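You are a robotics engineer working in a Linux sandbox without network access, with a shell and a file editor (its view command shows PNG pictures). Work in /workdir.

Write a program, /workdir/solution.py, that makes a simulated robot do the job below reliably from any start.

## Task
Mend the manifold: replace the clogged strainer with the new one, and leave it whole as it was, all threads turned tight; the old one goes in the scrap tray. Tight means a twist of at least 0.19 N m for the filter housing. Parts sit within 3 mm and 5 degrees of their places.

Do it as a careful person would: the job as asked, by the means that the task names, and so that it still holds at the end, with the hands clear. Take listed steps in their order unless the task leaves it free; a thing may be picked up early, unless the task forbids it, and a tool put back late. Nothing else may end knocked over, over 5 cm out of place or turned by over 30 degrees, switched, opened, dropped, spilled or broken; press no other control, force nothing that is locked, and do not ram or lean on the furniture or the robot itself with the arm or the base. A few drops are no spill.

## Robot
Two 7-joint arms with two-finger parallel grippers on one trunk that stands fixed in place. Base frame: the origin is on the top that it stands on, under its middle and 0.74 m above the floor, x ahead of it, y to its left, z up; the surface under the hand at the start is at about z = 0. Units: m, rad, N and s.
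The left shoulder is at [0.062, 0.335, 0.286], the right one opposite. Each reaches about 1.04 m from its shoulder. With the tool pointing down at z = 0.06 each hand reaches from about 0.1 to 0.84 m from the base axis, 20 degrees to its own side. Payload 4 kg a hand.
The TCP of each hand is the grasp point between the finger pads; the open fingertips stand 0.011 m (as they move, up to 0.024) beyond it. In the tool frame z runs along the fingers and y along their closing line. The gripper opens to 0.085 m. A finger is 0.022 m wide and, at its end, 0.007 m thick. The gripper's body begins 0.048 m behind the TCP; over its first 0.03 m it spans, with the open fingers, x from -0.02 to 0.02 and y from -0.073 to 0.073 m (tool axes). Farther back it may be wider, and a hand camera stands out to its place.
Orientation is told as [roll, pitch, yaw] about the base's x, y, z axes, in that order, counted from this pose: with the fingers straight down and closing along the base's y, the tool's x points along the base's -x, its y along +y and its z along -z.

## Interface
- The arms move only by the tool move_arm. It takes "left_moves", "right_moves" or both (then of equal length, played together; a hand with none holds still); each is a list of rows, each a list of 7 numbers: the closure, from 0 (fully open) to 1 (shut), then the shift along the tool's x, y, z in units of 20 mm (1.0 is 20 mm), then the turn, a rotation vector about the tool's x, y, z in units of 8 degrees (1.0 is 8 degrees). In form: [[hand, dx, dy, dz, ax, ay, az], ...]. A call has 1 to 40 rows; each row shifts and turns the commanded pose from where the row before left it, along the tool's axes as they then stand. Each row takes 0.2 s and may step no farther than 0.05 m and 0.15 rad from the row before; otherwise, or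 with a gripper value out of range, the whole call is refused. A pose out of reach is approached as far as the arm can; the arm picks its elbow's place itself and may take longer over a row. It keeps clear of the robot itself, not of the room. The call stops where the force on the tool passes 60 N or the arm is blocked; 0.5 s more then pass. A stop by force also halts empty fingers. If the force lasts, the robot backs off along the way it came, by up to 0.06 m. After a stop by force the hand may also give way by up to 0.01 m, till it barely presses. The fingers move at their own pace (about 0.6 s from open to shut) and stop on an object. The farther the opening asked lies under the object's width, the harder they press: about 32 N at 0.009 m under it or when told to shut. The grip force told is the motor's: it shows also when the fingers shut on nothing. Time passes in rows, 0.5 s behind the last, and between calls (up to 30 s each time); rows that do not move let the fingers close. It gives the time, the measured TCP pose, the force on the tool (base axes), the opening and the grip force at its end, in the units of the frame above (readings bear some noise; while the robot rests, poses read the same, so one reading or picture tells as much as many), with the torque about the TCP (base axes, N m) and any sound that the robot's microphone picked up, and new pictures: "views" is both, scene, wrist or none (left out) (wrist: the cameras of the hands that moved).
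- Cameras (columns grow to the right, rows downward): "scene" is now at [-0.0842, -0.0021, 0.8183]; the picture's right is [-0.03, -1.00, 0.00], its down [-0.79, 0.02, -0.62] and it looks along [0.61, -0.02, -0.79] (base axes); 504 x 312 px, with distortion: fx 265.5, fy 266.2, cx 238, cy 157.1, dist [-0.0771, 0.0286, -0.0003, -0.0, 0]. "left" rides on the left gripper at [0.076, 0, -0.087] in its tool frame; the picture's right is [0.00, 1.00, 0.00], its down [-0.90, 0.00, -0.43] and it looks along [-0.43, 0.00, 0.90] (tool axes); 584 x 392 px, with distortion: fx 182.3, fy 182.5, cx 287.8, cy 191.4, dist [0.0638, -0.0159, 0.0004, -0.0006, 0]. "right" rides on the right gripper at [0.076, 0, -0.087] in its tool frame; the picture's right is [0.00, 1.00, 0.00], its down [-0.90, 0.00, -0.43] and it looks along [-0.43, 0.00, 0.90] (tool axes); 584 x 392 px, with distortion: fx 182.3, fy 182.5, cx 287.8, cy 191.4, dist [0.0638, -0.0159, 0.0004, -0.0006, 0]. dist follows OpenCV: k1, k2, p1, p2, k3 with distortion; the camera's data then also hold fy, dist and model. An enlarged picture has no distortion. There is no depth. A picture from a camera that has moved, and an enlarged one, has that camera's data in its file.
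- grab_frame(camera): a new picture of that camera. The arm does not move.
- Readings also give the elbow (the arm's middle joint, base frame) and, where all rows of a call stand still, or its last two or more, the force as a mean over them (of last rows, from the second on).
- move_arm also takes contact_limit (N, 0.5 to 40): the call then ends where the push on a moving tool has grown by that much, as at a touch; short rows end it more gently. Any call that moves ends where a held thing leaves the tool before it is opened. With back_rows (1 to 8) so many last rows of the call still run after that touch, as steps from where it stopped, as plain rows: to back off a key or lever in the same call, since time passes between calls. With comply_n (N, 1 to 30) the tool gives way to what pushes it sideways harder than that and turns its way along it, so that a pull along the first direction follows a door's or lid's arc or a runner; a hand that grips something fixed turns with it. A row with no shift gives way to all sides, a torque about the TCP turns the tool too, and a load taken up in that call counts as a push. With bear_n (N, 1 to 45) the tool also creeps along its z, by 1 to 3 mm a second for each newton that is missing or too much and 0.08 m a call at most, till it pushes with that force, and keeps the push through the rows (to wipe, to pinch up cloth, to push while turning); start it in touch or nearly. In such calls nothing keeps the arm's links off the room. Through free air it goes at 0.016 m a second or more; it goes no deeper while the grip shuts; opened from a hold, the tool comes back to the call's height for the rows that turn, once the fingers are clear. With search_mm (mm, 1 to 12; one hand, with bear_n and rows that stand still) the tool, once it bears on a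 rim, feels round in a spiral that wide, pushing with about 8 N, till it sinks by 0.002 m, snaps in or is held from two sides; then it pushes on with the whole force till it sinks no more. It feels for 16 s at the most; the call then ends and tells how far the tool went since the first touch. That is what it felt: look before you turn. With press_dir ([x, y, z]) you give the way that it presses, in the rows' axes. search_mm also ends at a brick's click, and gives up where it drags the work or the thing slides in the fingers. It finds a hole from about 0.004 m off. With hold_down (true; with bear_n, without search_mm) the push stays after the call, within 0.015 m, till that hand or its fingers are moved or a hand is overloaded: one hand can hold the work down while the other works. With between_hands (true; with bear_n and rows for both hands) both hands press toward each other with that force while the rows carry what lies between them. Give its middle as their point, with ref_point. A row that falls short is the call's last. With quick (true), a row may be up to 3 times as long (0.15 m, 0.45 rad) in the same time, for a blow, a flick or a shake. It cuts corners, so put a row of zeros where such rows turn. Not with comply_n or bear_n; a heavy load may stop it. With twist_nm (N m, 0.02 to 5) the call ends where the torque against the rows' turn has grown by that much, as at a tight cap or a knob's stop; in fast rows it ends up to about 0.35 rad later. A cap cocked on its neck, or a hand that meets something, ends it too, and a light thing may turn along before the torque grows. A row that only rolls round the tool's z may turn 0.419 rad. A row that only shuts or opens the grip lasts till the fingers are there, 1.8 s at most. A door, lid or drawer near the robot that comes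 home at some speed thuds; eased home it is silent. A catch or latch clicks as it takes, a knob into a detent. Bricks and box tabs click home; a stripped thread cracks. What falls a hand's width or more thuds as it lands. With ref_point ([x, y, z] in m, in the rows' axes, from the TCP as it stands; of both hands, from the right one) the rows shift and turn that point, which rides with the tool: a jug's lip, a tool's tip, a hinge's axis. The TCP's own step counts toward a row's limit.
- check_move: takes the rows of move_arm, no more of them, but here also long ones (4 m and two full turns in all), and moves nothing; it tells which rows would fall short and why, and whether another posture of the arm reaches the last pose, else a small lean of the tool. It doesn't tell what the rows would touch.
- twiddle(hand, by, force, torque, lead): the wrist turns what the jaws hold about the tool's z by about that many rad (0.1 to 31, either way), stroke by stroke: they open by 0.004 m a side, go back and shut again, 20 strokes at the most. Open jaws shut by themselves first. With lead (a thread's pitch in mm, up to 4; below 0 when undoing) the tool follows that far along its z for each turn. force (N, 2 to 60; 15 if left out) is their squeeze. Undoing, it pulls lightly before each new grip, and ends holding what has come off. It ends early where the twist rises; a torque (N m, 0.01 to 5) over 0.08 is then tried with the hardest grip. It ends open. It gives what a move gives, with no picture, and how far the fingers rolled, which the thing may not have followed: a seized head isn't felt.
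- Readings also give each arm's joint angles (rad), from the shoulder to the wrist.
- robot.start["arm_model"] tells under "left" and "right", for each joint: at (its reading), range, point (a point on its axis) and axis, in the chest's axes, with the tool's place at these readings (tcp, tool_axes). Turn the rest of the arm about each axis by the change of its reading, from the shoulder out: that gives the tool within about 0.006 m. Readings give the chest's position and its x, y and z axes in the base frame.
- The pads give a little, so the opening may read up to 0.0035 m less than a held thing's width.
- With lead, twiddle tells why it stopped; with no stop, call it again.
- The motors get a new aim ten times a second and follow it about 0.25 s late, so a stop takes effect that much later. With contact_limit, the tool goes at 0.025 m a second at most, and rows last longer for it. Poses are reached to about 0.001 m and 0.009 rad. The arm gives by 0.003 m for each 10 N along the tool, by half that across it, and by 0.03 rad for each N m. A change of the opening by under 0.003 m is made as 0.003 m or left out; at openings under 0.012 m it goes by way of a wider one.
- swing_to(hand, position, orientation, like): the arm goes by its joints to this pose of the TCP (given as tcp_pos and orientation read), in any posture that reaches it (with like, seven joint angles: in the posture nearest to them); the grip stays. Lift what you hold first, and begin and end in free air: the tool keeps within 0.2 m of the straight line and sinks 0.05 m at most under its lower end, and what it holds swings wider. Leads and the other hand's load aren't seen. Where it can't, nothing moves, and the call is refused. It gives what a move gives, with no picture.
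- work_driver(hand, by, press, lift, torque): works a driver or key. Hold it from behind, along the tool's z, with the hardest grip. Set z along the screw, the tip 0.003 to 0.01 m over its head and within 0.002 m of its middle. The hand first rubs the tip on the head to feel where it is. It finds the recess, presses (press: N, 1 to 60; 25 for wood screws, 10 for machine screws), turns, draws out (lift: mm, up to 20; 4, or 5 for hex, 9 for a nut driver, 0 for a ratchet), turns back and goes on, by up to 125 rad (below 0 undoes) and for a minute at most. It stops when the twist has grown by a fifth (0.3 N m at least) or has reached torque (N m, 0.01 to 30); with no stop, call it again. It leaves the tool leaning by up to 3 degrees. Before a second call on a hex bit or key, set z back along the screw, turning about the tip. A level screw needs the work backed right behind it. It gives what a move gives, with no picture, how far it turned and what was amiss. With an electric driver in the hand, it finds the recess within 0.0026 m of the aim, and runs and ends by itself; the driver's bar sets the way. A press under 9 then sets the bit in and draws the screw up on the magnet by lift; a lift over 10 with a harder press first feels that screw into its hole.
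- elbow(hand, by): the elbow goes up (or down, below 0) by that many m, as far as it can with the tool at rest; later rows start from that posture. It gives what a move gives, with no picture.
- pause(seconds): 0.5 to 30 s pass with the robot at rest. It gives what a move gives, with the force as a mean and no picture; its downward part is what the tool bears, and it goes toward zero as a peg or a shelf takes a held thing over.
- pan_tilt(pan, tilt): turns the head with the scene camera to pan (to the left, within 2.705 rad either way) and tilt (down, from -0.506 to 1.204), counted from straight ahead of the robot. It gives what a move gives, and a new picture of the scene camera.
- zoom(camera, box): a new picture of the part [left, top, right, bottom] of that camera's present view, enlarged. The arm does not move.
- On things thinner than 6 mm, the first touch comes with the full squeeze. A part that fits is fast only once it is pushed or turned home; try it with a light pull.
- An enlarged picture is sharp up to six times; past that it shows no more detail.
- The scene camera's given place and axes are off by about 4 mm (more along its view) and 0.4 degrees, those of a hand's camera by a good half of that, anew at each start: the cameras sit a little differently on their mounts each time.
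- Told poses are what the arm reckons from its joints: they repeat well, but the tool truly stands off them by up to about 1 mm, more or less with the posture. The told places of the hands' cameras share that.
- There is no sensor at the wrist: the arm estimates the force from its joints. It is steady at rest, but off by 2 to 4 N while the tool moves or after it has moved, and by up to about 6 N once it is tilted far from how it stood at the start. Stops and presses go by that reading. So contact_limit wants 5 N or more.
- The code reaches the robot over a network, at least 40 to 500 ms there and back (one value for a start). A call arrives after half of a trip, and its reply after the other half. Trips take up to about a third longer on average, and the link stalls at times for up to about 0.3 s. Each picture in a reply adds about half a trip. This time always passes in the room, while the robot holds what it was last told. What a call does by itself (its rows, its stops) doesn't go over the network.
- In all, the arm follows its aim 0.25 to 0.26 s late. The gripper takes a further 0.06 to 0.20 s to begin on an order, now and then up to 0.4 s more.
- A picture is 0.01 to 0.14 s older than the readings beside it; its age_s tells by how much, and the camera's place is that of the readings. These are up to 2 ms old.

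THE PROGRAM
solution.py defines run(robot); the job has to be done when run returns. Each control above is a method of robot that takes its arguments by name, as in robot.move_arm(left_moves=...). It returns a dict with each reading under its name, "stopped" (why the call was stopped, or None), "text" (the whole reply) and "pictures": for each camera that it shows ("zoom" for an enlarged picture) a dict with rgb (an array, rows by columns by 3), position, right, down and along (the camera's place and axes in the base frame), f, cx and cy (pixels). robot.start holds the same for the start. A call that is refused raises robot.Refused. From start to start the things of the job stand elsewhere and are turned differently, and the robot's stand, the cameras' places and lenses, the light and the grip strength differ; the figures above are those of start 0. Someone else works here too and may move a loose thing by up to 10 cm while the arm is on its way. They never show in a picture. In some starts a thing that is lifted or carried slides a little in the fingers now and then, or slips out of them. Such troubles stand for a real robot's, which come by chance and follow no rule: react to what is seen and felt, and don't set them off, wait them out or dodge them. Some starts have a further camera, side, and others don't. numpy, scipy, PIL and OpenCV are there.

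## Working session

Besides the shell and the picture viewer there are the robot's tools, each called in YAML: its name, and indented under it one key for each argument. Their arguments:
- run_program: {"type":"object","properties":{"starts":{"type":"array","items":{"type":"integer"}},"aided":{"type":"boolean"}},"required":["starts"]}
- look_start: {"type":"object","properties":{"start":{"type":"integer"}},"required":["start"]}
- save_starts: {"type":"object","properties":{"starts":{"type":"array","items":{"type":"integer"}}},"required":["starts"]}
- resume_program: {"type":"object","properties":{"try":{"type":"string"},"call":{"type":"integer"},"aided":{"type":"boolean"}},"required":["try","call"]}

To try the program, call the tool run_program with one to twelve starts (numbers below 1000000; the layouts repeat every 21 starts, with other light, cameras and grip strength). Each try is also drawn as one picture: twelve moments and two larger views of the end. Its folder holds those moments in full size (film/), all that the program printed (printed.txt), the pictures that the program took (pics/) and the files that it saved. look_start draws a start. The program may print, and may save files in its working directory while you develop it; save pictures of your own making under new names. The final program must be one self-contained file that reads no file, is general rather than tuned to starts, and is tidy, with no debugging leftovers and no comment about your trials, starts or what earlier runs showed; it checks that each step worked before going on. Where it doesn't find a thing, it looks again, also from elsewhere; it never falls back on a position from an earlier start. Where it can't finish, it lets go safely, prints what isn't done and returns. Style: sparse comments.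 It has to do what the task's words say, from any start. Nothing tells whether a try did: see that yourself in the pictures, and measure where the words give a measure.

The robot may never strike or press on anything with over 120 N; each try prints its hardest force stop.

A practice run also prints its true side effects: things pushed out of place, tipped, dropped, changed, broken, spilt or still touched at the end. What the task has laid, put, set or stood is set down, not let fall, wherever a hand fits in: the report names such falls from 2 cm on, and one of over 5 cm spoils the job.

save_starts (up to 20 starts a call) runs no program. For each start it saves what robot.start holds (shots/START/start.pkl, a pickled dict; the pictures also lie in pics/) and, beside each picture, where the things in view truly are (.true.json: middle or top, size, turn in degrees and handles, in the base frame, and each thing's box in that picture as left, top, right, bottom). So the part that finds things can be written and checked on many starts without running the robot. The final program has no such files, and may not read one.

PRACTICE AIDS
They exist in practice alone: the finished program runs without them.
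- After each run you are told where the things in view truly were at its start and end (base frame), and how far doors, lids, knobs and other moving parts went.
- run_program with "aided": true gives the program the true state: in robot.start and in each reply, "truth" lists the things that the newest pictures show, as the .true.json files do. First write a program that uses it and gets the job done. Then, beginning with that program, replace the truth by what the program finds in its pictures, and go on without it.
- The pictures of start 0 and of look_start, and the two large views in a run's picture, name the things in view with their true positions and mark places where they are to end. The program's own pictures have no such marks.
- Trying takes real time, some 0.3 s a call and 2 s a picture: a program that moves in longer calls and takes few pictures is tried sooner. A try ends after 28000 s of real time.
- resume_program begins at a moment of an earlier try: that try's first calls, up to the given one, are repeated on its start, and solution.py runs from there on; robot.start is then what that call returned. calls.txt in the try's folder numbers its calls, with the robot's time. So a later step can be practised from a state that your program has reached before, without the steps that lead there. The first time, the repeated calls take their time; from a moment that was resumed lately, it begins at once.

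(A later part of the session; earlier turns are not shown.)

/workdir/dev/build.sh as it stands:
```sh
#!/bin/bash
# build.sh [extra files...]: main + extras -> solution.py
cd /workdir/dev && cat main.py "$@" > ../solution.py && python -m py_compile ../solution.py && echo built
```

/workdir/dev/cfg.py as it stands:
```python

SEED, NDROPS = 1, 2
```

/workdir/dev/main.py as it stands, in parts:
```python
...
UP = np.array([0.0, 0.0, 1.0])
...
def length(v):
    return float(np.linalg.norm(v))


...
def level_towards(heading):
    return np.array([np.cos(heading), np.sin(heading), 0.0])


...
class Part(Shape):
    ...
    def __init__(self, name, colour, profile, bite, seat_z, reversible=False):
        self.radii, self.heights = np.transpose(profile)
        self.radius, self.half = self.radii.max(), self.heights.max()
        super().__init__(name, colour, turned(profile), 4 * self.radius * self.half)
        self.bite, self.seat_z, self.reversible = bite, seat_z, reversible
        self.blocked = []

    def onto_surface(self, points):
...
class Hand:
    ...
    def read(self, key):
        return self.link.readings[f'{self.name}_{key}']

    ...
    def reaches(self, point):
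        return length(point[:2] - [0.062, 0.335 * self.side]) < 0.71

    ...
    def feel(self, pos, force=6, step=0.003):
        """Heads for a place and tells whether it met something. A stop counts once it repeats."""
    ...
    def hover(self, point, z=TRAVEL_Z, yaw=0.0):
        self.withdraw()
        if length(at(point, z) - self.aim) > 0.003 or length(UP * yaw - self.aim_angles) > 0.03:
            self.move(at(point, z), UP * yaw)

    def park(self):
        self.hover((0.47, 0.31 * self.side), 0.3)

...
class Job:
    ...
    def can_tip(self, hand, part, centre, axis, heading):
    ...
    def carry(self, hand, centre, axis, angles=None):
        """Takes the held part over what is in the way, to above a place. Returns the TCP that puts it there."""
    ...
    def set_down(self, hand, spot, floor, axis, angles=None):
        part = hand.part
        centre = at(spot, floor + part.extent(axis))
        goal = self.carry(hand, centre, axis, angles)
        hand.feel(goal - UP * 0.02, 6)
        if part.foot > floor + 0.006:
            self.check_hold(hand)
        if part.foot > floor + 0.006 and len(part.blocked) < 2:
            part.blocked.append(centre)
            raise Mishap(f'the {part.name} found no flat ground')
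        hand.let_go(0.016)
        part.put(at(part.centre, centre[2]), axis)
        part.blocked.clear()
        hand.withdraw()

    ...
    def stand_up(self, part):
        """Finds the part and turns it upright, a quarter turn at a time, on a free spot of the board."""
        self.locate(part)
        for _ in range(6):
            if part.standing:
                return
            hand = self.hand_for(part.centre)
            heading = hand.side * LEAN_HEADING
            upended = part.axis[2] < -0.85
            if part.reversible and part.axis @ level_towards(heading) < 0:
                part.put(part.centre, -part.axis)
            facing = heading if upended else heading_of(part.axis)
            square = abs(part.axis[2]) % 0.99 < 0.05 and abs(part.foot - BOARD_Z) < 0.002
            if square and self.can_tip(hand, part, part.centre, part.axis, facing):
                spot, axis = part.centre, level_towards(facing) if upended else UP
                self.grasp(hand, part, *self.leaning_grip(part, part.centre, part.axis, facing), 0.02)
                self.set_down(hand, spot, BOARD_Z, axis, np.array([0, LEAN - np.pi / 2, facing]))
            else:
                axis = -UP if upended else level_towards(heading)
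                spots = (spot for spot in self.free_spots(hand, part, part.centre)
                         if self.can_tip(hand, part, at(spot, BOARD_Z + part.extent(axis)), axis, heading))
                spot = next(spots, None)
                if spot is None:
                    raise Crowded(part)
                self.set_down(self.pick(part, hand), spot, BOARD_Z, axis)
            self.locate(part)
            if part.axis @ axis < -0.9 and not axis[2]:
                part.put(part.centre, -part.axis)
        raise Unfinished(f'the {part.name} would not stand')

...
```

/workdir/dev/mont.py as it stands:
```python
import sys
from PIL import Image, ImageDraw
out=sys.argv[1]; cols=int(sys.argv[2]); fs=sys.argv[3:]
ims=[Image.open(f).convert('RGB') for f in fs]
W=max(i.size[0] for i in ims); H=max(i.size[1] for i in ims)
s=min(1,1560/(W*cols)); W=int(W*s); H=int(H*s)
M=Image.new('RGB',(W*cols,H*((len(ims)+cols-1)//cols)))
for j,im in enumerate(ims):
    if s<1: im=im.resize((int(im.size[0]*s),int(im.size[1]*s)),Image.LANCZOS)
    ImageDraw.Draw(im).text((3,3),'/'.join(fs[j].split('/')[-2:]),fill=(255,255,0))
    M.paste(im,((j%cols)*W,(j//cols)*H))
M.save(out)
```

run_program:
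  starts: [5,16,12,3,7,11,14,18]
  aided: true

```text
start 5: the program ran to its end; ended at 1015 s after 608 calls; force stops 0; side effects: none; picture: runs/021_start5/film.png
truly, at the start (base frame, m): new strainer middle [0.643, 0.199, 0.046], turned 27.0 degrees; filter housing middle [0.53, 0.0, 0.114], turned 90.0 degrees; manifold scrap top [0.55, -0.24, 0.022], turned 90.0 degrees; scrap tray middle [0.55, -0.24, 0.033], turned 90.0 degrees; sprayer manifold middle [0.53, 0.0, 0.082], turned 90.0 degrees; sprayer filter board middle [0.49, 0.0, 0.016], turned 90.0 degrees; leaflet middle [0.177, 0.002, 0.133], turned 90.0 degrees
truly, at the end (base frame, m): new strainer middle [0.53, -0.001, 0.108], turned 26.0 degrees; filter housing middle [0.53, 0.0, 0.114], turned 85.0 degrees; clogged strainer middle [0.551, -0.242, 0.05], turned 90.0 degrees; manifold scrap top [0.55, -0.24, 0.022], turned 90.0 degrees; scrap tray middle [0.55, -0.24, 0.033], turned 90.0 degrees; sprayer manifold middle [0.53, 0.0, 0.082], turned 90.0 degrees; sprayer filter board middle [0.49, 0.0, 0.016], turned 90.0 degrees
213 STRESS housing gutter
254 STRESS lying, seen [-0.25, 0.97, -0.0] true [-0.26, 0.97, -0.0]
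285 trying again: experiment
418 STRESS retainer flip
478 STRESS lying, seen [-0.26, 0.97, -0.0] true [-0.26, 0.97, -0.0]
515 STRESS upended, seen [0.0, 0.0, -1.0]
515 trying again: experiment
700 trying again: the retainer is not where it was
1015 the manifold is mended

start 16: the program ran to its end; ended at 594 s after 354 calls; force stops 0; side effects: none; picture: runs/021_start16/film.png
truly, at the start (base frame, m): new strainer middle [0.519, 0.129, 0.046], turned 23.0 degrees; filter housing middle [0.53, 0.0, 0.114], turned 90.0 degrees; manifold scrap top [0.55, -0.24, 0.022], turned 90.0 degrees; sprayer manifold middle [0.53, 0.0, 0.082], turned 90.0 degrees; leaflet middle [0.2, 0.027, 0.133], turned 90.0 degrees; sprayer filter board middle [0.49, 0.0, 0.016], turned 90.0 degrees; scrap tray middle [0.55, -0.24, 0.033], turned 90.0 degrees
truly, at the end (base frame, m): new strainer middle [0.519, 0.129, 0.046], turned 23.0 degrees; filter retainer middle [0.305, -0.101, 0.008], turned 90.0 degrees; filter housing middle [0.478, 0.193, 0.066], turned 107.0 degrees; clogged strainer middle [0.53, 0.0, 0.108], turned 90.0 degrees; manifold scrap top [0.55, -0.24, 0.022], turned 90.0 degrees; scrap tray middle [0.55, -0.24, 0.033], turned 90.0 degrees; sprayer manifold middle [0.53, 0.0, 0.082], turned 90.0 degrees; sprayer filter board middle [0.49, 0.0, 0.016], turned 90.0 degrees
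224 STRESS housing gutter
266 STRESS lying, seen [-0.25, 0.97, -0.0] true [-0.26, 0.97, -0.0]
298 trying again: experiment
433 STRESS retainer drop
463 trying again: experiment
471 trying again: there is no room to handle the retainer
500 trying again: the right hand did not get to its place
504 trying again: the right hand did not get to its place
507 trying again: the right hand did not get to its place
511 trying again: the right hand did not get to its place
515 trying again: the right hand did not get to its place
518 trying again: the right hand did not get to its place
522 trying again: the right hand did not get to its place
526 trying again: the right hand did not get to its place
530 trying again: the right hand did not get to its place
533 trying again: the right hand did not get to its place
533 could not take off the retainer: it kept going wrong
537 trying again: the right hand did not get to its place
540 trying again: the right hand did not get to its place
544 trying again: the right hand did not get to its place
548 trying again: the right hand did not get to its place
551 trying again: the right hand did not get to its place
555 trying again: the right hand did not get to its place
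559 trying again: the right hand did not get to its place
562 trying again: the right hand did not get to its place
566 trying again: the right hand did not get to its place
570 trying again: the right hand did not get to its place
573 trying again: the right hand did not get to its place
577 trying again: the right hand did not get to its place
594 not done: take off the retainer; put the clogged strainer in the tray; fit the new strainer; press the retainer home; screw the housing tight

start 12: the program ran to its end; ended at 1036 s after 504 calls; force stops 0; side effects: none; picture: runs/021_start12/film.png
truly, at the start (base frame, m): new strainer middle [0.649, 0.138, 0.046], turned -123.0 degrees; filter housing middle [0.53, 0.0, 0.114], turned 90.0 degrees; manifold scrap top [0.55, -0.24, 0.022], turned 90.0 degrees; leaflet middle [0.182, 0.019, 0.133], turned 87.0 degrees; scrap tray middle [0.55, -0.24, 0.033], turned 90.0 degrees; sprayer manifold middle [0.53, 0.0, 0.082], turned 90.0 degrees; sprayer filter board middle [0.49, 0.0, 0.016], turned 90.0 degrees
truly, at the end (base frame, m): new strainer middle [0.53, 0.0, 0.108], turned -140.0 degrees; filter housing middle [0.53, 0.0, 0.114], turned 73.0 degrees; clogged strainer middle [0.549, -0.241, 0.05], turned 90.0 degrees; manifold scrap top [0.55, -0.24, 0.022], turned 90.0 degrees; scrap tray middle [0.55, -0.24, 0.033], turned 90.0 degrees; sprayer manifold middle [0.53, 0.0, 0.082], turned 90.0 degrees; sprayer filter board middle [0.49, 0.0, 0.016], turned 90.0 degrees
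255 STRESS housing gutter
307 STRESS lying, seen [-0.24, 0.97, -0.0] true [-0.26, 0.97, -0.0]
342 trying again: experiment
374 trying again: the housing slipped out of the fingers
539 STRESS retainer flip
539 trying again: there is no room to handle the retainer
572 trying again: the right hand did not get to its place
597 STRESS retainer flip
604 trying again: the retainer is not where it was
1036 the manifold is mended

start 3: the program ran to its end; ended at 875 s after 478 calls; force stops 0; side effects: none; picture: runs/021_start3/film.png
truly, at the start (base frame, m): new strainer middle [0.469, 0.193, 0.046], turned 134.0 degrees; filter housing middle [0.53, 0.0, 0.114], turned 90.0 degrees; manifold scrap top [0.55, -0.24, 0.022], turned 90.0 degrees; scrap tray middle [0.55, -0.24, 0.033], turned 90.0 degrees; sprayer manifold middle [0.53, 0.0, 0.082], turned 90.0 degrees; sprayer filter board middle [0.49, 0.0, 0.016], turned 90.0 degrees; leaflet middle [0.168, 0.047, 0.133], turned 92.0 degrees
truly, at the end (base frame, m): new strainer middle [0.53, 0.0, 0.108], turned 134.0 degrees; filter housing middle [0.53, 0.0, 0.114], turned -162.0 degrees; clogged strainer middle [0.551, -0.242, 0.05], turned 90.0 degrees; manifold scrap top [0.55, -0.24, 0.022], turned 90.0 degrees; scrap tray middle [0.55, -0.24, 0.033], turned 90.0 degrees; sprayer manifold middle [0.53, 0.0, 0.082], turned 89.0 degrees; sprayer filter board middle [0.49, 0.0, 0.016], turned 90.0 degrees; leaflet middle [0.168, 0.047, 0.133], turned 92.0 degrees
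206 STRESS housing gutter
249 STRESS lying, seen [-0.25, 0.97, 0.0] true [-0.26, 0.97, -0.0]
283 trying again: experiment
423 STRESS retainer flip
461 trying again: the retainer is not where it was
875 the manifold is mended

start 7: the program ran to its end; ended at 1028 s after 550 calls; force stops 0; side effects: none; picture: runs/021_start7/film.png
truly, at the start (base frame, m): new strainer middle [0.473, 0.12, 0.046], turned 141.0 degrees; filter housing middle [0.53, 0.0, 0.114], turned 90.0 degrees; manifold scrap top [0.55, -0.24, 0.022], turned 90.0 degrees; leaflet middle [0.189, 0.035, 0.133], turned 85.0 degrees; scrap tray middle [0.55, -0.24, 0.033], turned 90.0 degrees; sprayer manifold middle [0.53, 0.0, 0.082], turned 90.0 degrees; sprayer filter board middle [0.49, 0.0, 0.016], turned 90.0 degrees
truly, at the end (base frame, m): new strainer middle [0.529, 0.0, 0.108], turned 140.0 degrees; filter housing middle [0.53, 0.0, 0.114], turned 71.0 degrees; clogged strainer middle [0.55, -0.241, 0.05], turned 90.0 degrees; manifold scrap top [0.55, -0.24, 0.022], turned 90.0 degrees; scrap tray middle [0.55, -0.24, 0.033], turned 90.0 degrees; sprayer manifold middle [0.53, 0.0, 0.082], turned 90.0 degrees; sprayer filter board middle [0.49, 0.0, 0.016], turned 90.0 degrees; leaflet middle [0.189, 0.035, 0.133], turned 85.0 degrees
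229 STRESS housing gutter
273 STRESS lying, seen [-0.25, 0.97, -0.0] true [-0.26, 0.97, -0.0]
305 trying again: experiment
445 STRESS retainer flip
516 STRESS lying, seen [-0.26, 0.97, -0.0] true [-0.26, 0.97, -0.0]
556 STRESS upended, seen [-0.0, 0.0, -1.0]
556 trying again: experiment
1028 the manifold is mended

start 11: the program ran to its end; ended at 1130 s after 580 calls; force stops 0; side effects: none; picture: runs/021_start11/film.png
truly, at the start (base frame, m): new strainer middle [0.432, 0.083, 0.046], turned -34.0 degrees; filter housing middle [0.53, 0.0, 0.114], turned 90.0 degrees; manifold scrap top [0.55, -0.24, 0.022], turned 90.0 degrees; scrap tray middle [0.55, -0.24, 0.033], turned 90.0 degrees; sprayer manifold middle [0.53, 0.0, 0.082], turned 90.0 degrees; leaflet middle [0.186, -0.045, 0.133], turned 86.0 degrees; sprayer filter board middle [0.49, 0.0, 0.016], turned 90.0 degrees
truly, at the end (base frame, m): new strainer middle [0.53, 0.001, 0.108], turned -34.0 degrees; filter housing middle [0.531, 0.001, 0.114], turned -82.0 degrees; clogged strainer middle [0.551, -0.24, 0.05], turned 90.0 degrees; manifold scrap top [0.55, -0.239, 0.022], turned 90.0 degrees; scrap tray middle [0.55, -0.239, 0.033], turned 90.0 degrees; sprayer manifold middle [0.531, 0.001, 0.082], turned 90.0 degrees; sprayer filter board middle [0.49, 0.001, 0.016], turned 90.0 degrees; leaflet middle [0.184, -0.045, 0.133], turned 86.0 degrees
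216 STRESS housing gutter
267 STRESS lying, seen [-0.25, 0.97, 0.0] true [-0.26, 0.97, -0.0]
303 trying again: experiment
456 STRESS retainer flip
528 STRESS lying, seen [-0.26, 0.97, -0.0] true [-0.26, 0.97, -0.0]
571 STRESS upended, seen [-0.0, -0.0, -1.0]
571 trying again: experiment
1130 the manifold is mended

start 14: the program ran to its end; ended at 948 s after 524 calls; force stops 0; side effects: none; picture: runs/021_start14/film.png
truly, at the start (base frame, m): new strainer middle [0.526, 0.133, 0.046], turned -174.0 degrees; filter housing middle [0.53, 0.0, 0.114], turned 90.0 degrees; manifold scrap top [0.55, -0.24, 0.022], turned 90.0 degrees; leaflet middle [0.176, -0.045, 0.133], turned 91.0 degrees; sprayer manifold middle [0.53, 0.0, 0.082], turned 90.0 degrees; scrap tray middle [0.55, -0.24, 0.033], turned 90.0 degrees; sprayer filter board middle [0.49, 0.0, 0.016], turned 90.0 degrees
truly, at the end (base frame, m): new strainer middle [0.53, -0.001, 0.108], turned -168.0 degrees; filter housing middle [0.53, -0.001, 0.114], turned -105.0 degrees; clogged strainer middle [0.55, -0.242, 0.05], turned 90.0 degrees; manifold scrap top [0.55, -0.24, 0.022], turned 90.0 degrees; scrap tray middle [0.55, -0.24, 0.033], turned 90.0 degrees; sprayer manifold middle [0.53, -0.001, 0.082], turned 90.0 degrees; sprayer filter board middle [0.49, 0.0, 0.016], turned 90.0 degrees; leaflet middle [0.175, -0.045, 0.133], turned 91.0 degrees
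202 STRESS housing gutter
248 STRESS lying, seen [-0.25, 0.97, -0.0] true [-0.26, 0.97, -0.0]
281 trying again: experiment
419 STRESS retainer drop
449 trying again: experiment
948 the manifold is mended

start 18: the program ran to its end; ended at 1054 s after 633 calls; force stops 0; side effects: none; picture: runs/021_start18/film.png
truly, at the start (base frame, m): new strainer middle [0.526, 0.228, 0.046], turned 179.0 degrees; filter housing middle [0.53, 0.0, 0.114], turned 90.0 degrees; manifold scrap top [0.55, -0.24, 0.022], turned 90.0 degrees; scrap tray middle [0.55, -0.24, 0.033], turned 90.0 degrees; sprayer manifold middle [0.53, 0.0, 0.082], turned 90.0 degrees; leaflet middle [0.179, -0.051, 0.133], turned 95.0 degrees; sprayer filter board middle [0.49, 0.0, 0.016], turned 90.0 degrees
truly, at the end (base frame, m): new strainer middle [0.53, 0.0, 0.108], turned 178.0 degrees; filter housing middle [0.53, 0.0, 0.114], turned 115.0 degrees; clogged strainer middle [0.55, -0.242, 0.05], turned 90.0 degrees; manifold scrap top [0.55, -0.24, 0.022], turned 90.0 degrees; scrap tray middle [0.55, -0.24, 0.033], turned 90.0 degrees; sprayer manifold middle [0.53, 0.0, 0.082], turned 89.0 degrees; sprayer filter board middle [0.49, 0.0, 0.016], turned 90.0 degrees; leaflet middle [0.176, -0.051, 0.133], turned 94.0 degrees
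219 STRESS housing gutter
258 STRESS lying, seen [-0.27, 0.96, 0.0] true [-0.26, 0.97, -0.0]
290 trying again: experiment
428 STRESS retainer flip
490 STRESS lying, seen [-0.26, 0.97, -0.0] true [-0.26, 0.97, -0.0]
530 STRESS upended, seen [0.0, -0.0, -1.0]
530 trying again: experiment
1054 the manifold is mended
```

```bash
cd /workdir; grep -A12 "no room to handle" runs/021_start16/log.txt | cut -c1-170 | head -24; grep -A14 "no room to handle" runs/021_start12/log.txt | cut -c1-170 | head -20; ls runs/021_start16/film; python dev/mont.py m0.png 2 runs/021_start16/film/1[01]*
```

```text
trying again: there is no room to handle the retainer
 479.9 study: True housing c=[ 387.7 -104.6   66. ] ax=[0.0, 0.0, 1.0] guess [ 387.6 -104.4   42.2] q=0.97 #48 | err [1.7 0.4 0. ] tilt 0
 479.9 best_grip: tcp [ 387.7 -104.6   93.9] ang [0. 0. 0.] w 48 m 26
 485.4 confirm: True housing c=[ 386.9 -104.4   66. ] ax=[0.0, 0.0, 1.0] q=0.98 #49 | err [0.9 0.6 0. ] tilt 0
 492.6 clamp: right w=47.6 gf=29 load=[ 0.6 -0.  26.5] F=[1.0, -3.5, 2.3]
 494.6 check_hold: ok last fit [-0.3 -0.1 28.7] tilt -0.0 model [ 0.6 -0.  26.5] q=0.98 #50 | err [-0.3 -0.2  0. ] tilt 0
trying again: the right hand did not get to its place
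 501.6 check_hold: ok last fit [ 0.3 -0.2 28.1] tilt -0.3 model [ 0.6 -0.  26.5] q=0.99 #51 | err [ 0.2 -0.2 -0.1] tilt 0
trying again: the right hand did not get to its place
 505.2 check_hold: ok last fit [ 0.3 -0.2 28.1] tilt -0.3 model [ 0.6 -0.  26.5] q=0.98 #52 | err [ 0.2 -0.2 -0.1] tilt 0
trying again: the right hand did not get to its place
 508.9 check_hold: ok last fit [ 0.3 -0.2 28.1] tilt -0.3 model [ 0.6 -0.  26.5] q=0.96 #53 | err [ 0.2 -0.2 -0.1] tilt 0
trying again: the right hand did not get to its place
trying again: there is no room to handle the retainer
 548.7 study: True housing c=[ 399.6 -110.7   66. ] ax=[0.0, -0.0, 1.0] guess [ 399.6 -110.8   42.2] q=0.94 #48 | err [0.6 1.3 0. ] tilt 0
 548.7 best_grip: tcp [ 399.6 -110.7   93.9] ang [0. 0. 0.] w 48 m 26
 555.6 confirm: True housing c=[ 398.8 -111.2   66. ] ax=[0.0, 0.0, 1.0] q=0.97 #49 | err [-0.2  0.8  0. ] tilt 0
 563.7 clamp: right w=47.7 gf=39 load=[-0.1  0.  27.5] F=[-0.8, 0.4, 3.0]
 565.9 check_hold: ok last fit [-0.8  0.4 29.5] tilt -0.1 model [-0.1  0.  27.5] q=1.08 #50 | err [-0.1  0.4 -0.1] tilt 0
trying again: the right hand did not get to its place
 573.6 check_hold: ok last fit [-0.6  0.  29.3] tilt -0.4 model [-0.1  0.  27.5] q=1.06 #51 | err [-0.9  1.   0.5] tilt 0
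 575.6 check_hold: ok last fit [-0.5  0.  29.7] tilt -0.3 model [-0.1  0.  27.5] q=1.01 #52 | err [-0.3  0.7  0. ] tilt 1
 580.9 glide: stop pos [470.1 190.   93.8] F=[-0.4, -0.7, -0.5]
 582.4 glide: stop pos [470.1 190.2  93.8] F=[-0.5, -0.7, -0.6]
 582.4 feel: True pos [470.1 190.2  93.8] foot 18.1 F=[-0.5, -0.7, -0.6] snd=pop
 597.3 study: True retainer c=[ 429.9 -228.7   26. ] ax=[0.0, 0.0, 1.0] guess [ 429.7 -228.5   30. ] q=0.99 #54 | err [0.9 1.3 0. ] tilt 0
STRESS retainer flip
 597.3 best_grip: tcp [ 429.9 -228.7   44.2] ang [0. 0. 0.] w 24 m 26
00_0s.png
01_30s.png
02_57s.png
03_89s.png
04_115s.png
05_147s.png
06_197s.png
07_247s.png
08_314s.png
09_393s.png
10_491s.png
11_594s.png
```

View /workdir/m0.png

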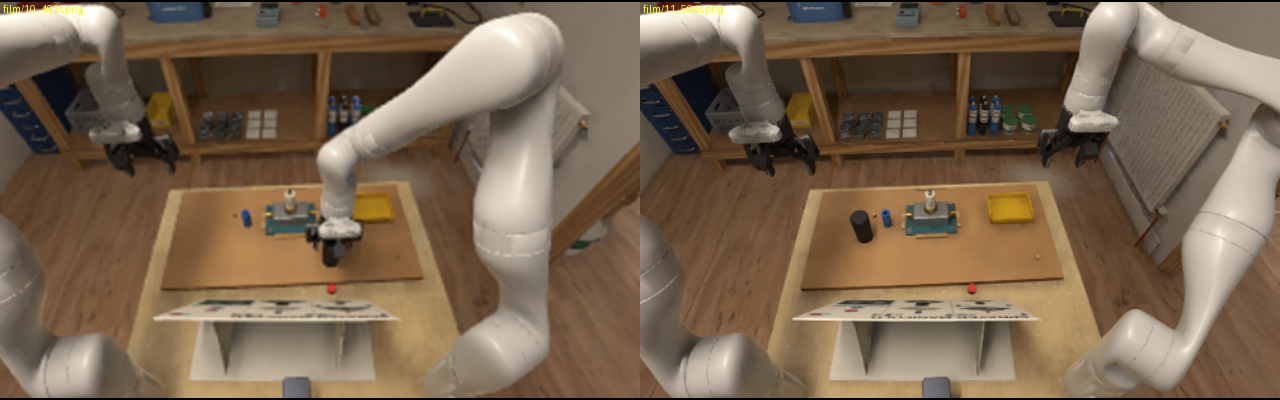

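```bash
cd /workdir; python - <<'E'
s=open('dev/main.py').read()
def rep(a,b,n=1):
    global s
    assert s.count(a)==n,(s.count(a),a)
    s=s.replace(a,b)
rep("return length(point[:2] - [0.062, 0.335 * self.side]) < 0.71","return length(point[:2] - [0.062, 0.335 * self.side]) < 0.71 and point[1] * self.side > -0.14")
rep("self.hover((0.47, 0.31 * self.side), 0.3)","self.hover((0.47, 0.36 * self.side), 0.3)")
rep("""        goal = self.carry(hand, centre, axis, angles)
        hand.feel(goal - UP * 0.02, 6)
""","""        part.blocked.append(centre)
        goal = self.carry(hand, centre, axis, angles)
        hand.feel(goal - UP * 0.02, 6)
""")
rep("""        if part.foot > floor + 0.006 and len(part.blocked) < 2:
            part.blocked.append(centre)
""","""        if part.foot > floor + 0.006 and len(part.blocked) < 5:
""")
rep("""            if square and self.can_tip(hand, part, part.centre, part.axis, facing):
                spot, axis = part.centre, level_towards(facing) if upended else UP
""","""            untried = all(length(spot - part.centre) > 0.003 for spot in part.blocked)
            if square and untried and self.can_tip(hand, part, part.centre, part.axis, facing):
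                spot, axis = part.centre, level_towards(facing) if upended else UP
                part.blocked.append(spot)
""")
rep("""        self.blocked = []
""","""        self.blocked = []  # places where handling it has not worked since it was last set down
""")
open('dev/main.py','w').write(s)
E
echo "
SEED, NDROPS = 2, 3" > dev/cfg.py; dev/build.sh debug.py cfg.py stress.py
```

```text
built
```

run_program:
  starts: [22,23,24,25,26,27,28,29,30,31,32,33]
  aided: true

```text
start 22: the program ran to its end; ended at 732 s after 441 calls; force stops 0; side effects: none; picture: runs/022_start22/film.png
truly, at the start (base frame, m): new strainer middle [0.502, 0.15, 0.046], turned -81.0 degrees; filter housing middle [0.53, 0.0, 0.114], turned 90.0 degrees; manifold scrap top [0.55, -0.24, 0.022], turned 90.0 degrees; scrap tray middle [0.55, -0.24, 0.033], turned 90.0 degrees; leaflet middle [0.183, -0.018, 0.133], turned 88.0 degrees; sprayer manifold middle [0.53, 0.0, 0.082], turned 90.0 degrees; sprayer filter board middle [0.49, 0.0, 0.016], turned 90.0 degrees
truly, at the end (base frame, m): new strainer middle [0.53, 0.001, 0.108], turned 69.0 degrees; filter housing middle [0.53, 0.0, 0.114], turned -95.0 degrees; clogged strainer middle [0.55, -0.241, 0.05], turned 90.0 degrees; manifold scrap top [0.55, -0.24, 0.022], turned 90.0 degrees; scrap tray middle [0.55, -0.24, 0.033], turned 90.0 degrees; sprayer manifold middle [0.53, 0.0, 0.082], turned 89.0 degrees
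0 STRESS plan {'retainer': 0.4158203238438493, 'new strainer': 0.2801210645834482, 'housing': 0.20193476316115536}
189 STRESS drop housing [429.9 -69.9 218.1]
193 trying again: the housing slipped out of the fingers
301 STRESS drop new strainer [527.   21.4 195. ]
304 trying again: the new strainer slipped out of the fingers
459 STRESS drop retainer [ 420.9 -170.7  174.7]
463 trying again: the retainer slipped out of the fingers
732 the manifold is mended

start 23: the program ran to its end; ended at 657 s after 398 calls; force stops 0; side effects: none; picture: runs/022_start23/film.png
truly, at the start (base frame, m): new strainer middle [0.532, 0.249, 0.046], turned 96.0 degrees; filter housing middle [0.53, 0.0, 0.114], turned 90.0 degrees; manifold scrap top [0.55, -0.24, 0.022], turned 90.0 degrees; leaflet middle [0.178, -0.016, 0.133], turned 87.0 degrees; sprayer manifold middle [0.53, 0.0, 0.082], turned 90.0 degrees; sprayer filter board middle [0.49, 0.0, 0.016], turned 90.0 degrees; scrap tray middle [0.55, -0.24, 0.033], turned 90.0 degrees
truly, at the end (base frame, m): new strainer middle [0.53, 0.001, 0.108], turned 101.0 degrees; filter housing middle [0.53, 0.001, 0.114], turned -97.0 degrees; clogged strainer middle [0.549, -0.24, 0.05], turned 90.0 degrees; manifold scrap top [0.55, -0.24, 0.022], turned 90.0 degrees; scrap tray middle [0.55, -0.24, 0.033], turned 90.0 degrees; sprayer manifold middle [0.53, 0.001, 0.082], turned 90.0 degrees
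0 STRESS plan {'retainer': 0.16117779910697272, 'new strainer': 0.04102288531761035, 'clogged strainer': 0.22414848194442988}
235 STRESS drop retainer [ 466.2 -125.7  174.4]
239 trying again: the retainer slipped out of the fingers
266 STRESS drop clogged strainer [ 559.5 -145.7  193.4]
270 trying again: the clogged strainer slipped out of the fingers
328 STRESS drop new strainer [531.7 249.9  86.7]
332 trying again: the new strainer slipped out of the fingers
657 the manifold is mended

start 24: the program ran to its end; ended at 680 s after 409 calls; force stops 0; side effects: none; picture: runs/022_start24/film.png
truly, at the start (base frame, m): new strainer middle [0.469, 0.193, 0.046], turned 134.0 degrees; filter housing middle [0.53, 0.0, 0.114], turned 90.0 degrees; manifold scrap top [0.55, -0.24, 0.022], turned 90.0 degrees; leaflet middle [0.168, 0.047, 0.133], turned 92.0 degrees; sprayer manifold middle [0.53, 0.0, 0.082], turned 90.0 degrees; sprayer filter board middle [0.49, 0.0, 0.016], turned 90.0 degrees; scrap tray middle [0.55, -0.24, 0.033], turned 90.0 degrees
truly, at the end (base frame, m): new strainer middle [0.53, 0.001, 0.108], turned 135.0 degrees; filter housing middle [0.53, 0.001, 0.114], turned -101.0 degrees; clogged strainer middle [0.551, -0.239, 0.05], turned 90.0 degrees; manifold scrap top [0.55, -0.24, 0.022], turned 90.0 degrees; scrap tray middle [0.55, -0.24, 0.033], turned 90.0 degrees; sprayer manifold middle [0.53, 0.001, 0.082], turned 90.0 degrees
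0 STRESS plan {'new strainer': 0.03781961264007362, 'housing': 0.3647091016135325, 'retainer': 0.31427894765462133}
308 STRESS drop new strainer [469.7 193.5  83.2]
311 trying again: the new strainer slipped out of the fingers
380 STRESS drop retainer [ 421.9 -208.6   82.7]
383 trying again: the retainer slipped out of the fingers
458 STRESS drop housing [401.3 -88.2 194.4]
462 trying again: the housing slipped out of the fingers
680 the manifold is mended

start 25: the program ran to its end; ended at 842 s after 465 calls; force stops 0; side effects: none; picture: runs/022_start25/film.png
truly, at the start (base frame, m): new strainer middle [0.515, 0.207, 0.046], turned -92.0 degrees; filter housing middle [0.53, 0.0, 0.114], turned 90.0 degrees; manifold scrap top [0.55, -0.24, 0.022], turned 90.0 degrees; scrap tray middle [0.55, -0.24, 0.033], turned 90.0 degrees; leaflet middle [0.188, 0.006, 0.133], turned 86.0 degrees; sprayer manifold middle [0.53, 0.0, 0.082], turned 90.0 degrees; sprayer filter board middle [0.49, 0.0, 0.016], turned 90.0 degrees
truly, at the end (base frame, m): new strainer middle [0.53, 0.001, 0.108], turned -94.0 degrees; filter housing middle [0.531, 0.001, 0.114], turned -34.0 degrees; clogged strainer middle [0.552, -0.241, 0.05], turned 90.0 degrees; manifold scrap top [0.55, -0.24, 0.022], turned 90.0 degrees; scrap tray middle [0.55, -0.24, 0.033], turned 90.0 degrees; sprayer manifold middle [0.531, 0.001, 0.082], turned 90.0 degrees
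0 STRESS plan {'retainer': 0.5206850405078318, 'housing': 0.1739237800840624, 'new strainer': 0.0647296998102588}
210 STRESS drop housing [452.5 -53.9 216.3]
214 trying again: the housing slipped out of the fingers
419 STRESS drop new strainer [514.5 207.4 110.1]
423 trying again: the new strainer slipped out of the fingers
558 trying again: the housing slipped out of the fingers
842 the manifold is mended

start 26: the program ran to its end; ended at 758 s after 442 calls; force stops 0; side effects: none; picture: runs/022_start26/film.png
truly, at the start (base frame, m): new strainer middle [0.643, 0.199, 0.046], turned 27.0 degrees; filter housing middle [0.53, 0.0, 0.114], turned 90.0 degrees; manifold scrap top [0.55, -0.24, 0.022], turned 90.0 degrees; sprayer manifold middle [0.53, 0.0, 0.082], turned 90.0 degrees; leaflet middle [0.177, 0.002, 0.133], turned 90.0 degrees; sprayer filter board middle [0.49, 0.0, 0.016], turned 90.0 degrees; scrap tray middle [0.55, -0.24, 0.033], turned 90.0 degrees
truly, at the end (base frame, m): new strainer middle [0.529, -0.001, 0.108], turned 22.0 degrees; filter housing middle [0.53, -0.001, 0.114], turned -93.0 degrees; clogged strainer middle [0.547, -0.235, 0.035], turned -180.0 degrees; manifold scrap top [0.551, -0.24, 0.022], turned 90.0 degrees; scrap tray middle [0.551, -0.24, 0.033], turned 90.0 degrees; sprayer manifold middle [0.53, -0.001, 0.082], turned 90.0 degrees
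0 STRESS plan {'new strainer': 0.09917939555634393, 'retainer': 0.2766770889429854, 'clogged strainer': 0.1690671714157098}
239 trying again: the retainer slipped out of the fingers
268 STRESS drop clogged strainer [548.1 -95.3 193.9]
272 trying again: the clogged strainer slipped out of the fingers
337 STRESS drop new strainer [642.5 198.4 144.7]
341 trying again: the new strainer slipped out of the fingers
367 trying again: the new strainer slipped out of the fingers
391 trying again: the new strainer slipped out of the fingers
450 trying again: the retainer is not where it was
475 STRESS drop retainer [ 376.4 -237.9   90.3]
478 trying again: the retainer slipped out of the fingers
758 the manifold is mended

start 27: the program ran to its end; ended at 876 s after 494 calls; force stops 0; side effects: none; picture: runs/022_start27/film.png
truly, at the start (base frame, m): new strainer middle [0.504, 0.162, 0.046], turned 5.0 degrees; filter housing middle [0.53, 0.0, 0.114], turned 90.0 degrees; manifold scrap top [0.55, -0.24, 0.022], turned 90.0 degrees; sprayer manifold middle [0.53, 0.0, 0.082], turned 90.0 degrees; leaflet middle [0.196, 0.016, 0.133], turned 91.0 degrees; sprayer filter board middle [0.49, 0.0, 0.016], turned 90.0 degrees; scrap tray middle [0.55, -0.24, 0.033], turned 90.0 degrees
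truly, at the end (base frame, m): new strainer middle [0.53, 0.0, 0.108], turned 7.0 degrees; filter housing middle [0.53, 0.0, 0.114], turned 59.0 degrees; clogged strainer middle [0.55, -0.242, 0.05], turned 90.0 degrees; manifold scrap top [0.55, -0.24, 0.022], turned 90.0 degrees; scrap tray middle [0.55, -0.24, 0.033], turned 90.0 degrees; sprayer manifold middle [0.53, 0.0, 0.082], turned 89.0 degrees
0 STRESS plan {'new strainer': 0.08573551885155489, 'clogged strainer': 0.022111638843443804, 'housing': 0.523140803670061}
259 STRESS drop clogged strainer [529.5  -0.1 141.4]
263 trying again: the clogged strainer slipped out of the fingers
328 STRESS drop new strainer [504.5 163.  131.9]
332 trying again: the new strainer slipped out of the fingers
456 STRESS drop housing [517.6  -6.1 219.2]
460 trying again: the housing slipped out of the fingers
483 trying again: the left hand did not get to its place
876 the manifold is mended

start 28: the program ran to its end; ended at 770 s after 400 calls; force stops 0; side effects: none; picture: runs/022_start28/film.png
truly, at the start (base frame, m): new strainer middle [0.473, 0.12, 0.046], turned 141.0 degrees; filter housing middle [0.53, 0.0, 0.114], turned 90.0 degrees; manifold scrap top [0.55, -0.24, 0.022], turned 90.0 degrees; scrap tray middle [0.55, -0.24, 0.033], turned 90.0 degrees; sprayer manifold middle [0.53, 0.0, 0.082], turned 90.0 degrees; leaflet middle [0.189, 0.035, 0.133], turned 85.0 degrees; sprayer filter board middle [0.49, 0.0, 0.016], turned 90.0 degrees
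truly, at the end (base frame, m): new strainer middle [0.53, 0.001, 0.108], turned 124.0 degrees; filter housing middle [0.53, 0.001, 0.114], turned -97.0 degrees; clogged strainer middle [0.55, -0.239, 0.05], turned -87.0 degrees; manifold scrap top [0.55, -0.24, 0.022], turned 90.0 degrees; scrap tray middle [0.55, -0.24, 0.033], turned 90.0 degrees; sprayer manifold middle [0.53, 0.001, 0.082], turned 90.0 degrees
0 STRESS plan {'clogged strainer': 0.07839171573028013, 'retainer': 0.09176083054372064, 'new strainer': 0.1272597678507309}
264 STRESS drop retainer [496.4 -63.  174.9]
268 trying again: the retainer slipped out of the fingers
335 STRESS drop clogged strainer [531.4  -3.9 194.1]
340 trying again: the clogged strainer slipped out of the fingers
412 STRESS drop new strainer [472.7 120.6 172.8]
416 trying again: the new strainer slipped out of the fingers
770 the manifold is mended

start 29: the program ran to its end; ended at 712 s after 443 calls; force stops 0; side effects: none; picture: runs/022_start29/film.png
truly, at the start (base frame, m): new strainer middle [0.592, 0.205, 0.046], turned -34.0 degrees; filter housing middle [0.53, 0.0, 0.114], turned 90.0 degrees; manifold scrap top [0.55, -0.24, 0.022], turned 90.0 degrees; leaflet middle [0.163, -0.008, 0.133], turned 91.0 degrees; sprayer manifold middle [0.53, 0.0, 0.082], turned 90.0 degrees; sprayer filter board middle [0.49, 0.0, 0.016], turned 90.0 degrees; scrap tray middle [0.55, -0.24, 0.033], turned 90.0 degrees
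truly, at the end (base frame, m): new strainer middle [0.53, 0.001, 0.108], turned -41.0 degrees; filter housing middle [0.53, 0.001, 0.114], turned -101.0 degrees; clogged strainer middle [0.551, -0.24, 0.05], turned 90.0 degrees; manifold scrap top [0.55, -0.24, 0.022], turned 90.0 degrees; scrap tray middle [0.55, -0.24, 0.033], turned 90.0 degrees; sprayer manifold middle [0.53, 0.001, 0.082], turned 90.0 degrees
0 STRESS plan {'retainer': 0.27829799560791735, 'new strainer': 0.15066631079156295, 'housing': 0.30932763275609054}
305 STRESS drop new strainer [591.2 203.1 193.1]
308 trying again: the new strainer slipped out of the fingers
375 STRESS drop retainer [ 419.1 -219.9   37.2]
379 trying again: the retainer slipped out of the fingers
451 STRESS drop housing [399.7 -90.2 139.6]
455 trying again: the housing slipped out of the fingers
712 the manifold is mended

start 30: the program ran to its end; ended at 1808 s after 1059 calls; force stops 0; side effects: manifold worn on the floor; manifold worn was dropped, not set down; picture: runs/022_start30/film.png
truly, at the start (base frame, m): new strainer middle [0.441, 0.106, 0.046], turned -177.0 degrees; filter housing middle [0.53, 0.0, 0.114], turned 90.0 degrees; manifold scrap top [0.55, -0.24, 0.022], turned 90.0 degrees; scrap tray middle [0.55, -0.24, 0.033], turned 90.0 degrees; sprayer manifold middle [0.53, 0.0, 0.082], turned 90.0 degrees; leaflet middle [0.198, 0.046, 0.133], turned 90.0 degrees; sprayer filter board middle [0.49, 0.0, 0.016], turned 90.0 degrees
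truly, at the end (base frame, m): new strainer middle [0.53, 0.001, 0.108], turned -164.0 degrees; filter housing middle [0.53, 0.0, 0.114], turned -73.0 degrees; clogged strainer middle [1.28, -0.606, -0.727], turned 170.0 degrees; manifold scrap top [0.55, -0.242, 0.022], turned 90.0 degrees; scrap tray middle [0.55, -0.242, 0.033], turned 90.0 degrees; sprayer manifold middle [0.53, 0.0, 0.082], turned 89.0 degrees
0 STRESS plan {'clogged strainer': 0.09951156856346528, 'housing': 0.494987057472683, 'new strainer': 0.10683964935159818}
304 STRESS drop clogged strainer [534.  -24.3 193.9]
308 trying again: the clogged strainer slipped out of the fingers
388 trying again: the left hand did not get to its place
468 trying again: the fingers missed the clogged strainer
504 trying again: the fingers missed the clogged strainer
563 trying again: the clogged strainer is not where it was
666 trying again: the left hand did not get to its place
773 trying again: the left hand did not get to its place
884 trying again: the left hand did not get to its place
993 trying again: the left hand did not get to its place
1053 trying again: the fingers missed the clogged strainer
1078 trying again: the clogged strainer is not where it was
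1182 trying again: the left hand did not get to its place
1182 could not put the clogged strainer in the tray: it kept going wrong
1205 STRESS drop new strainer [440.3 106.4 153.1]
1210 trying again: the new strainer slipped out of the fingers
1238 trying again: the new strainer slipped out of the fingers
1392 STRESS drop housing [494.5 -21.  219.6]
1396 trying again: the housing slipped out of the fingers
1808 not done: put the clogged strainer in the tray

start 31: the program ran to its end; ended at 737 s after 469 calls; force stops 0; side effects: manifold worn was dropped, not set down; picture: runs/022_start31/film.png
truly, at the start (base frame, m): new strainer middle [0.466, 0.222, 0.046], turned -55.0 degrees; filter housing middle [0.53, 0.0, 0.114], turned 90.0 degrees; manifold scrap top [0.55, -0.24, 0.022], turned 90.0 degrees; scrap tray middle [0.55, -0.24, 0.033], turned 90.0 degrees; sprayer manifold middle [0.53, 0.0, 0.082], turned 90.0 degrees; sprayer filter board middle [0.49, 0.0, 0.016], turned 90.0 degrees; leaflet middle [0.169, 0.039, 0.133], turned 92.0 degrees
truly, at the end (base frame, m): new strainer middle [0.531, 0.001, 0.108], turned -47.0 degrees; filter housing middle [0.531, 0.0, 0.114], turned -97.0 degrees; clogged strainer middle [0.547, -0.24, 0.035], turned 180.0 degrees; manifold scrap top [0.55, -0.24, 0.022], turned 90.0 degrees; scrap tray middle [0.55, -0.24, 0.033], turned 90.0 degrees; sprayer manifold middle [0.531, 0.0, 0.082], turned 90.0 degrees
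0 STRESS plan {'retainer': 0.35534494408262945, 'clogged strainer': 0.2647600128323996, 'new strainer': 0.13196180985260803}
188 trying again: the housing slipped out of the fingers
285 STRESS drop clogged strainer [ 569.1 -187.8  192.9]
288 trying again: the clogged strainer slipped out of the fingers
347 STRESS drop new strainer [466.1 222.4 177.9]
350 trying again: the new strainer slipped out of the fingers
406 trying again: the retainer is not where it was
431 STRESS drop retainer [ 458.3 -289.5  124.2]
434 trying again: the retainer slipped out of the fingers
736 the manifold is mended

start 32: the program ran to its end; ended at 730 s after 386 calls; force stops 0; side effects: none; picture: runs/022_start32/film.png
truly, at the start (base frame, m): new strainer middle [0.432, 0.083, 0.046], turned -34.0 degrees; filter housing middle [0.53, 0.0, 0.114], turned 90.0 degrees; manifold scrap top [0.55, -0.24, 0.022], turned 90.0 degrees; scrap tray middle [0.55, -0.24, 0.033], turned 90.0 degrees; sprayer manifold middle [0.53, 0.0, 0.082], turned 90.0 degrees; sprayer filter board middle [0.49, 0.0, 0.016], turned 90.0 degrees; leaflet middle [0.186, -0.045, 0.133], turned 86.0 degrees
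truly, at the end (base frame, m): new strainer middle [0.53, 0.001, 0.108], turned -47.0 degrees; filter housing middle [0.529, 0.001, 0.114], turned -105.0 degrees; clogged strainer middle [0.551, -0.24, 0.05], turned 91.0 degrees; manifold scrap top [0.55, -0.24, 0.022], turned 90.0 degrees; scrap tray middle [0.55, -0.24, 0.033], turned 90.0 degrees; sprayer manifold middle [0.529, 0.001, 0.082], turned 90.0 degrees
0 STRESS plan {'retainer': 0.2799536935620503, 'housing': 0.5246145860996424, 'new strainer': 0.15950773165916088}
354 STRESS drop new strainer [439.6  76.8 194.4]
358 trying again: the new strainer slipped out of the fingers
431 STRESS drop retainer [ 420.9 -180.5   76.7]
435 trying again: the retainer slipped out of the fingers
525 STRESS drop housing [519.5  -2.7 218. ]
529 trying again: the housing slipped out of the fingers
730 the manifold is mended

start 33: the program ran to its end; ended at 672 s after 397 calls; force stops 0; side effects: none; picture: runs/022_start33/film.png
truly, at the start (base frame, m): new strainer middle [0.649, 0.138, 0.046], turned -123.0 degrees; filter housing middle [0.53, 0.0, 0.114], turned 90.0 degrees; manifold scrap top [0.55, -0.24, 0.022], turned 90.0 degrees; sprayer manifold middle [0.53, 0.0, 0.082], turned 90.0 degrees; sprayer filter board middle [0.49, 0.0, 0.016], turned 90.0 degrees; leaflet middle [0.182, 0.019, 0.133], turned 87.0 degrees; scrap tray middle [0.55, -0.24, 0.033], turned 90.0 degrees
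truly, at the end (base frame, m): new strainer middle [0.529, 0.001, 0.108], turned -128.0 degrees; filter housing middle [0.53, 0.0, 0.114], turned -102.0 degrees; clogged strainer middle [0.55, -0.241, 0.05], turned 90.0 degrees; manifold scrap top [0.55, -0.24, 0.022], turned 90.0 degrees; scrap tray middle [0.55, -0.24, 0.033], turned 90.0 degrees; sprayer manifold middle [0.53, 0.0, 0.082], turned 90.0 degrees
0 STRESS plan {'new strainer': 0.1323866764850757, 'housing': 0.20872639147076255, 'retainer': 0.04552591110864977}
200 STRESS drop housing [422.8 -74.2 218.7]
204 trying again: the housing slipped out of the fingers
230 STRESS drop retainer [517.4 -22.8 173.6]
234 trying again: the retainer slipped out of the fingers
306 STRESS drop new strainer [648.  138.2 177.4]
309 trying again: the new strainer slipped out of the fingers
431 trying again: the housing has slid to the fingertips
672 the manifold is mended
```

```bash
cd /workdir; ls runs | tail -30; wc -l dev/main.py; cat dev/build.sh; cat dev/lg.sh
```

```text
019_start4
019_start5
020_start0
020_start12
020_start16
020_start19
020_start3
020_start5
020_start8
020_start9
021_start11
021_start12
021_start14
021_start16
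021_start18
021_start3
021_start5
021_start7
022_start22
022_start23
022_start24
022_start25
022_start26
022_start27
022_start28
022_start29
022_start30
022_start31
022_start32
022_start33
1280 dev/main.py
#!/bin/bash
# build.sh [extra files...]: main + extras -> solution.py
cd /workdir/dev && cat main.py "$@" > ../solution.py && python -m py_compile ../solution.py && echo built
#!/bin/bash
grep -v "screw:\|clamp: [a-z]* w=4[678]\|sight:\|calibrate" $1/log.txt | cut -c1-${2:-175}
```

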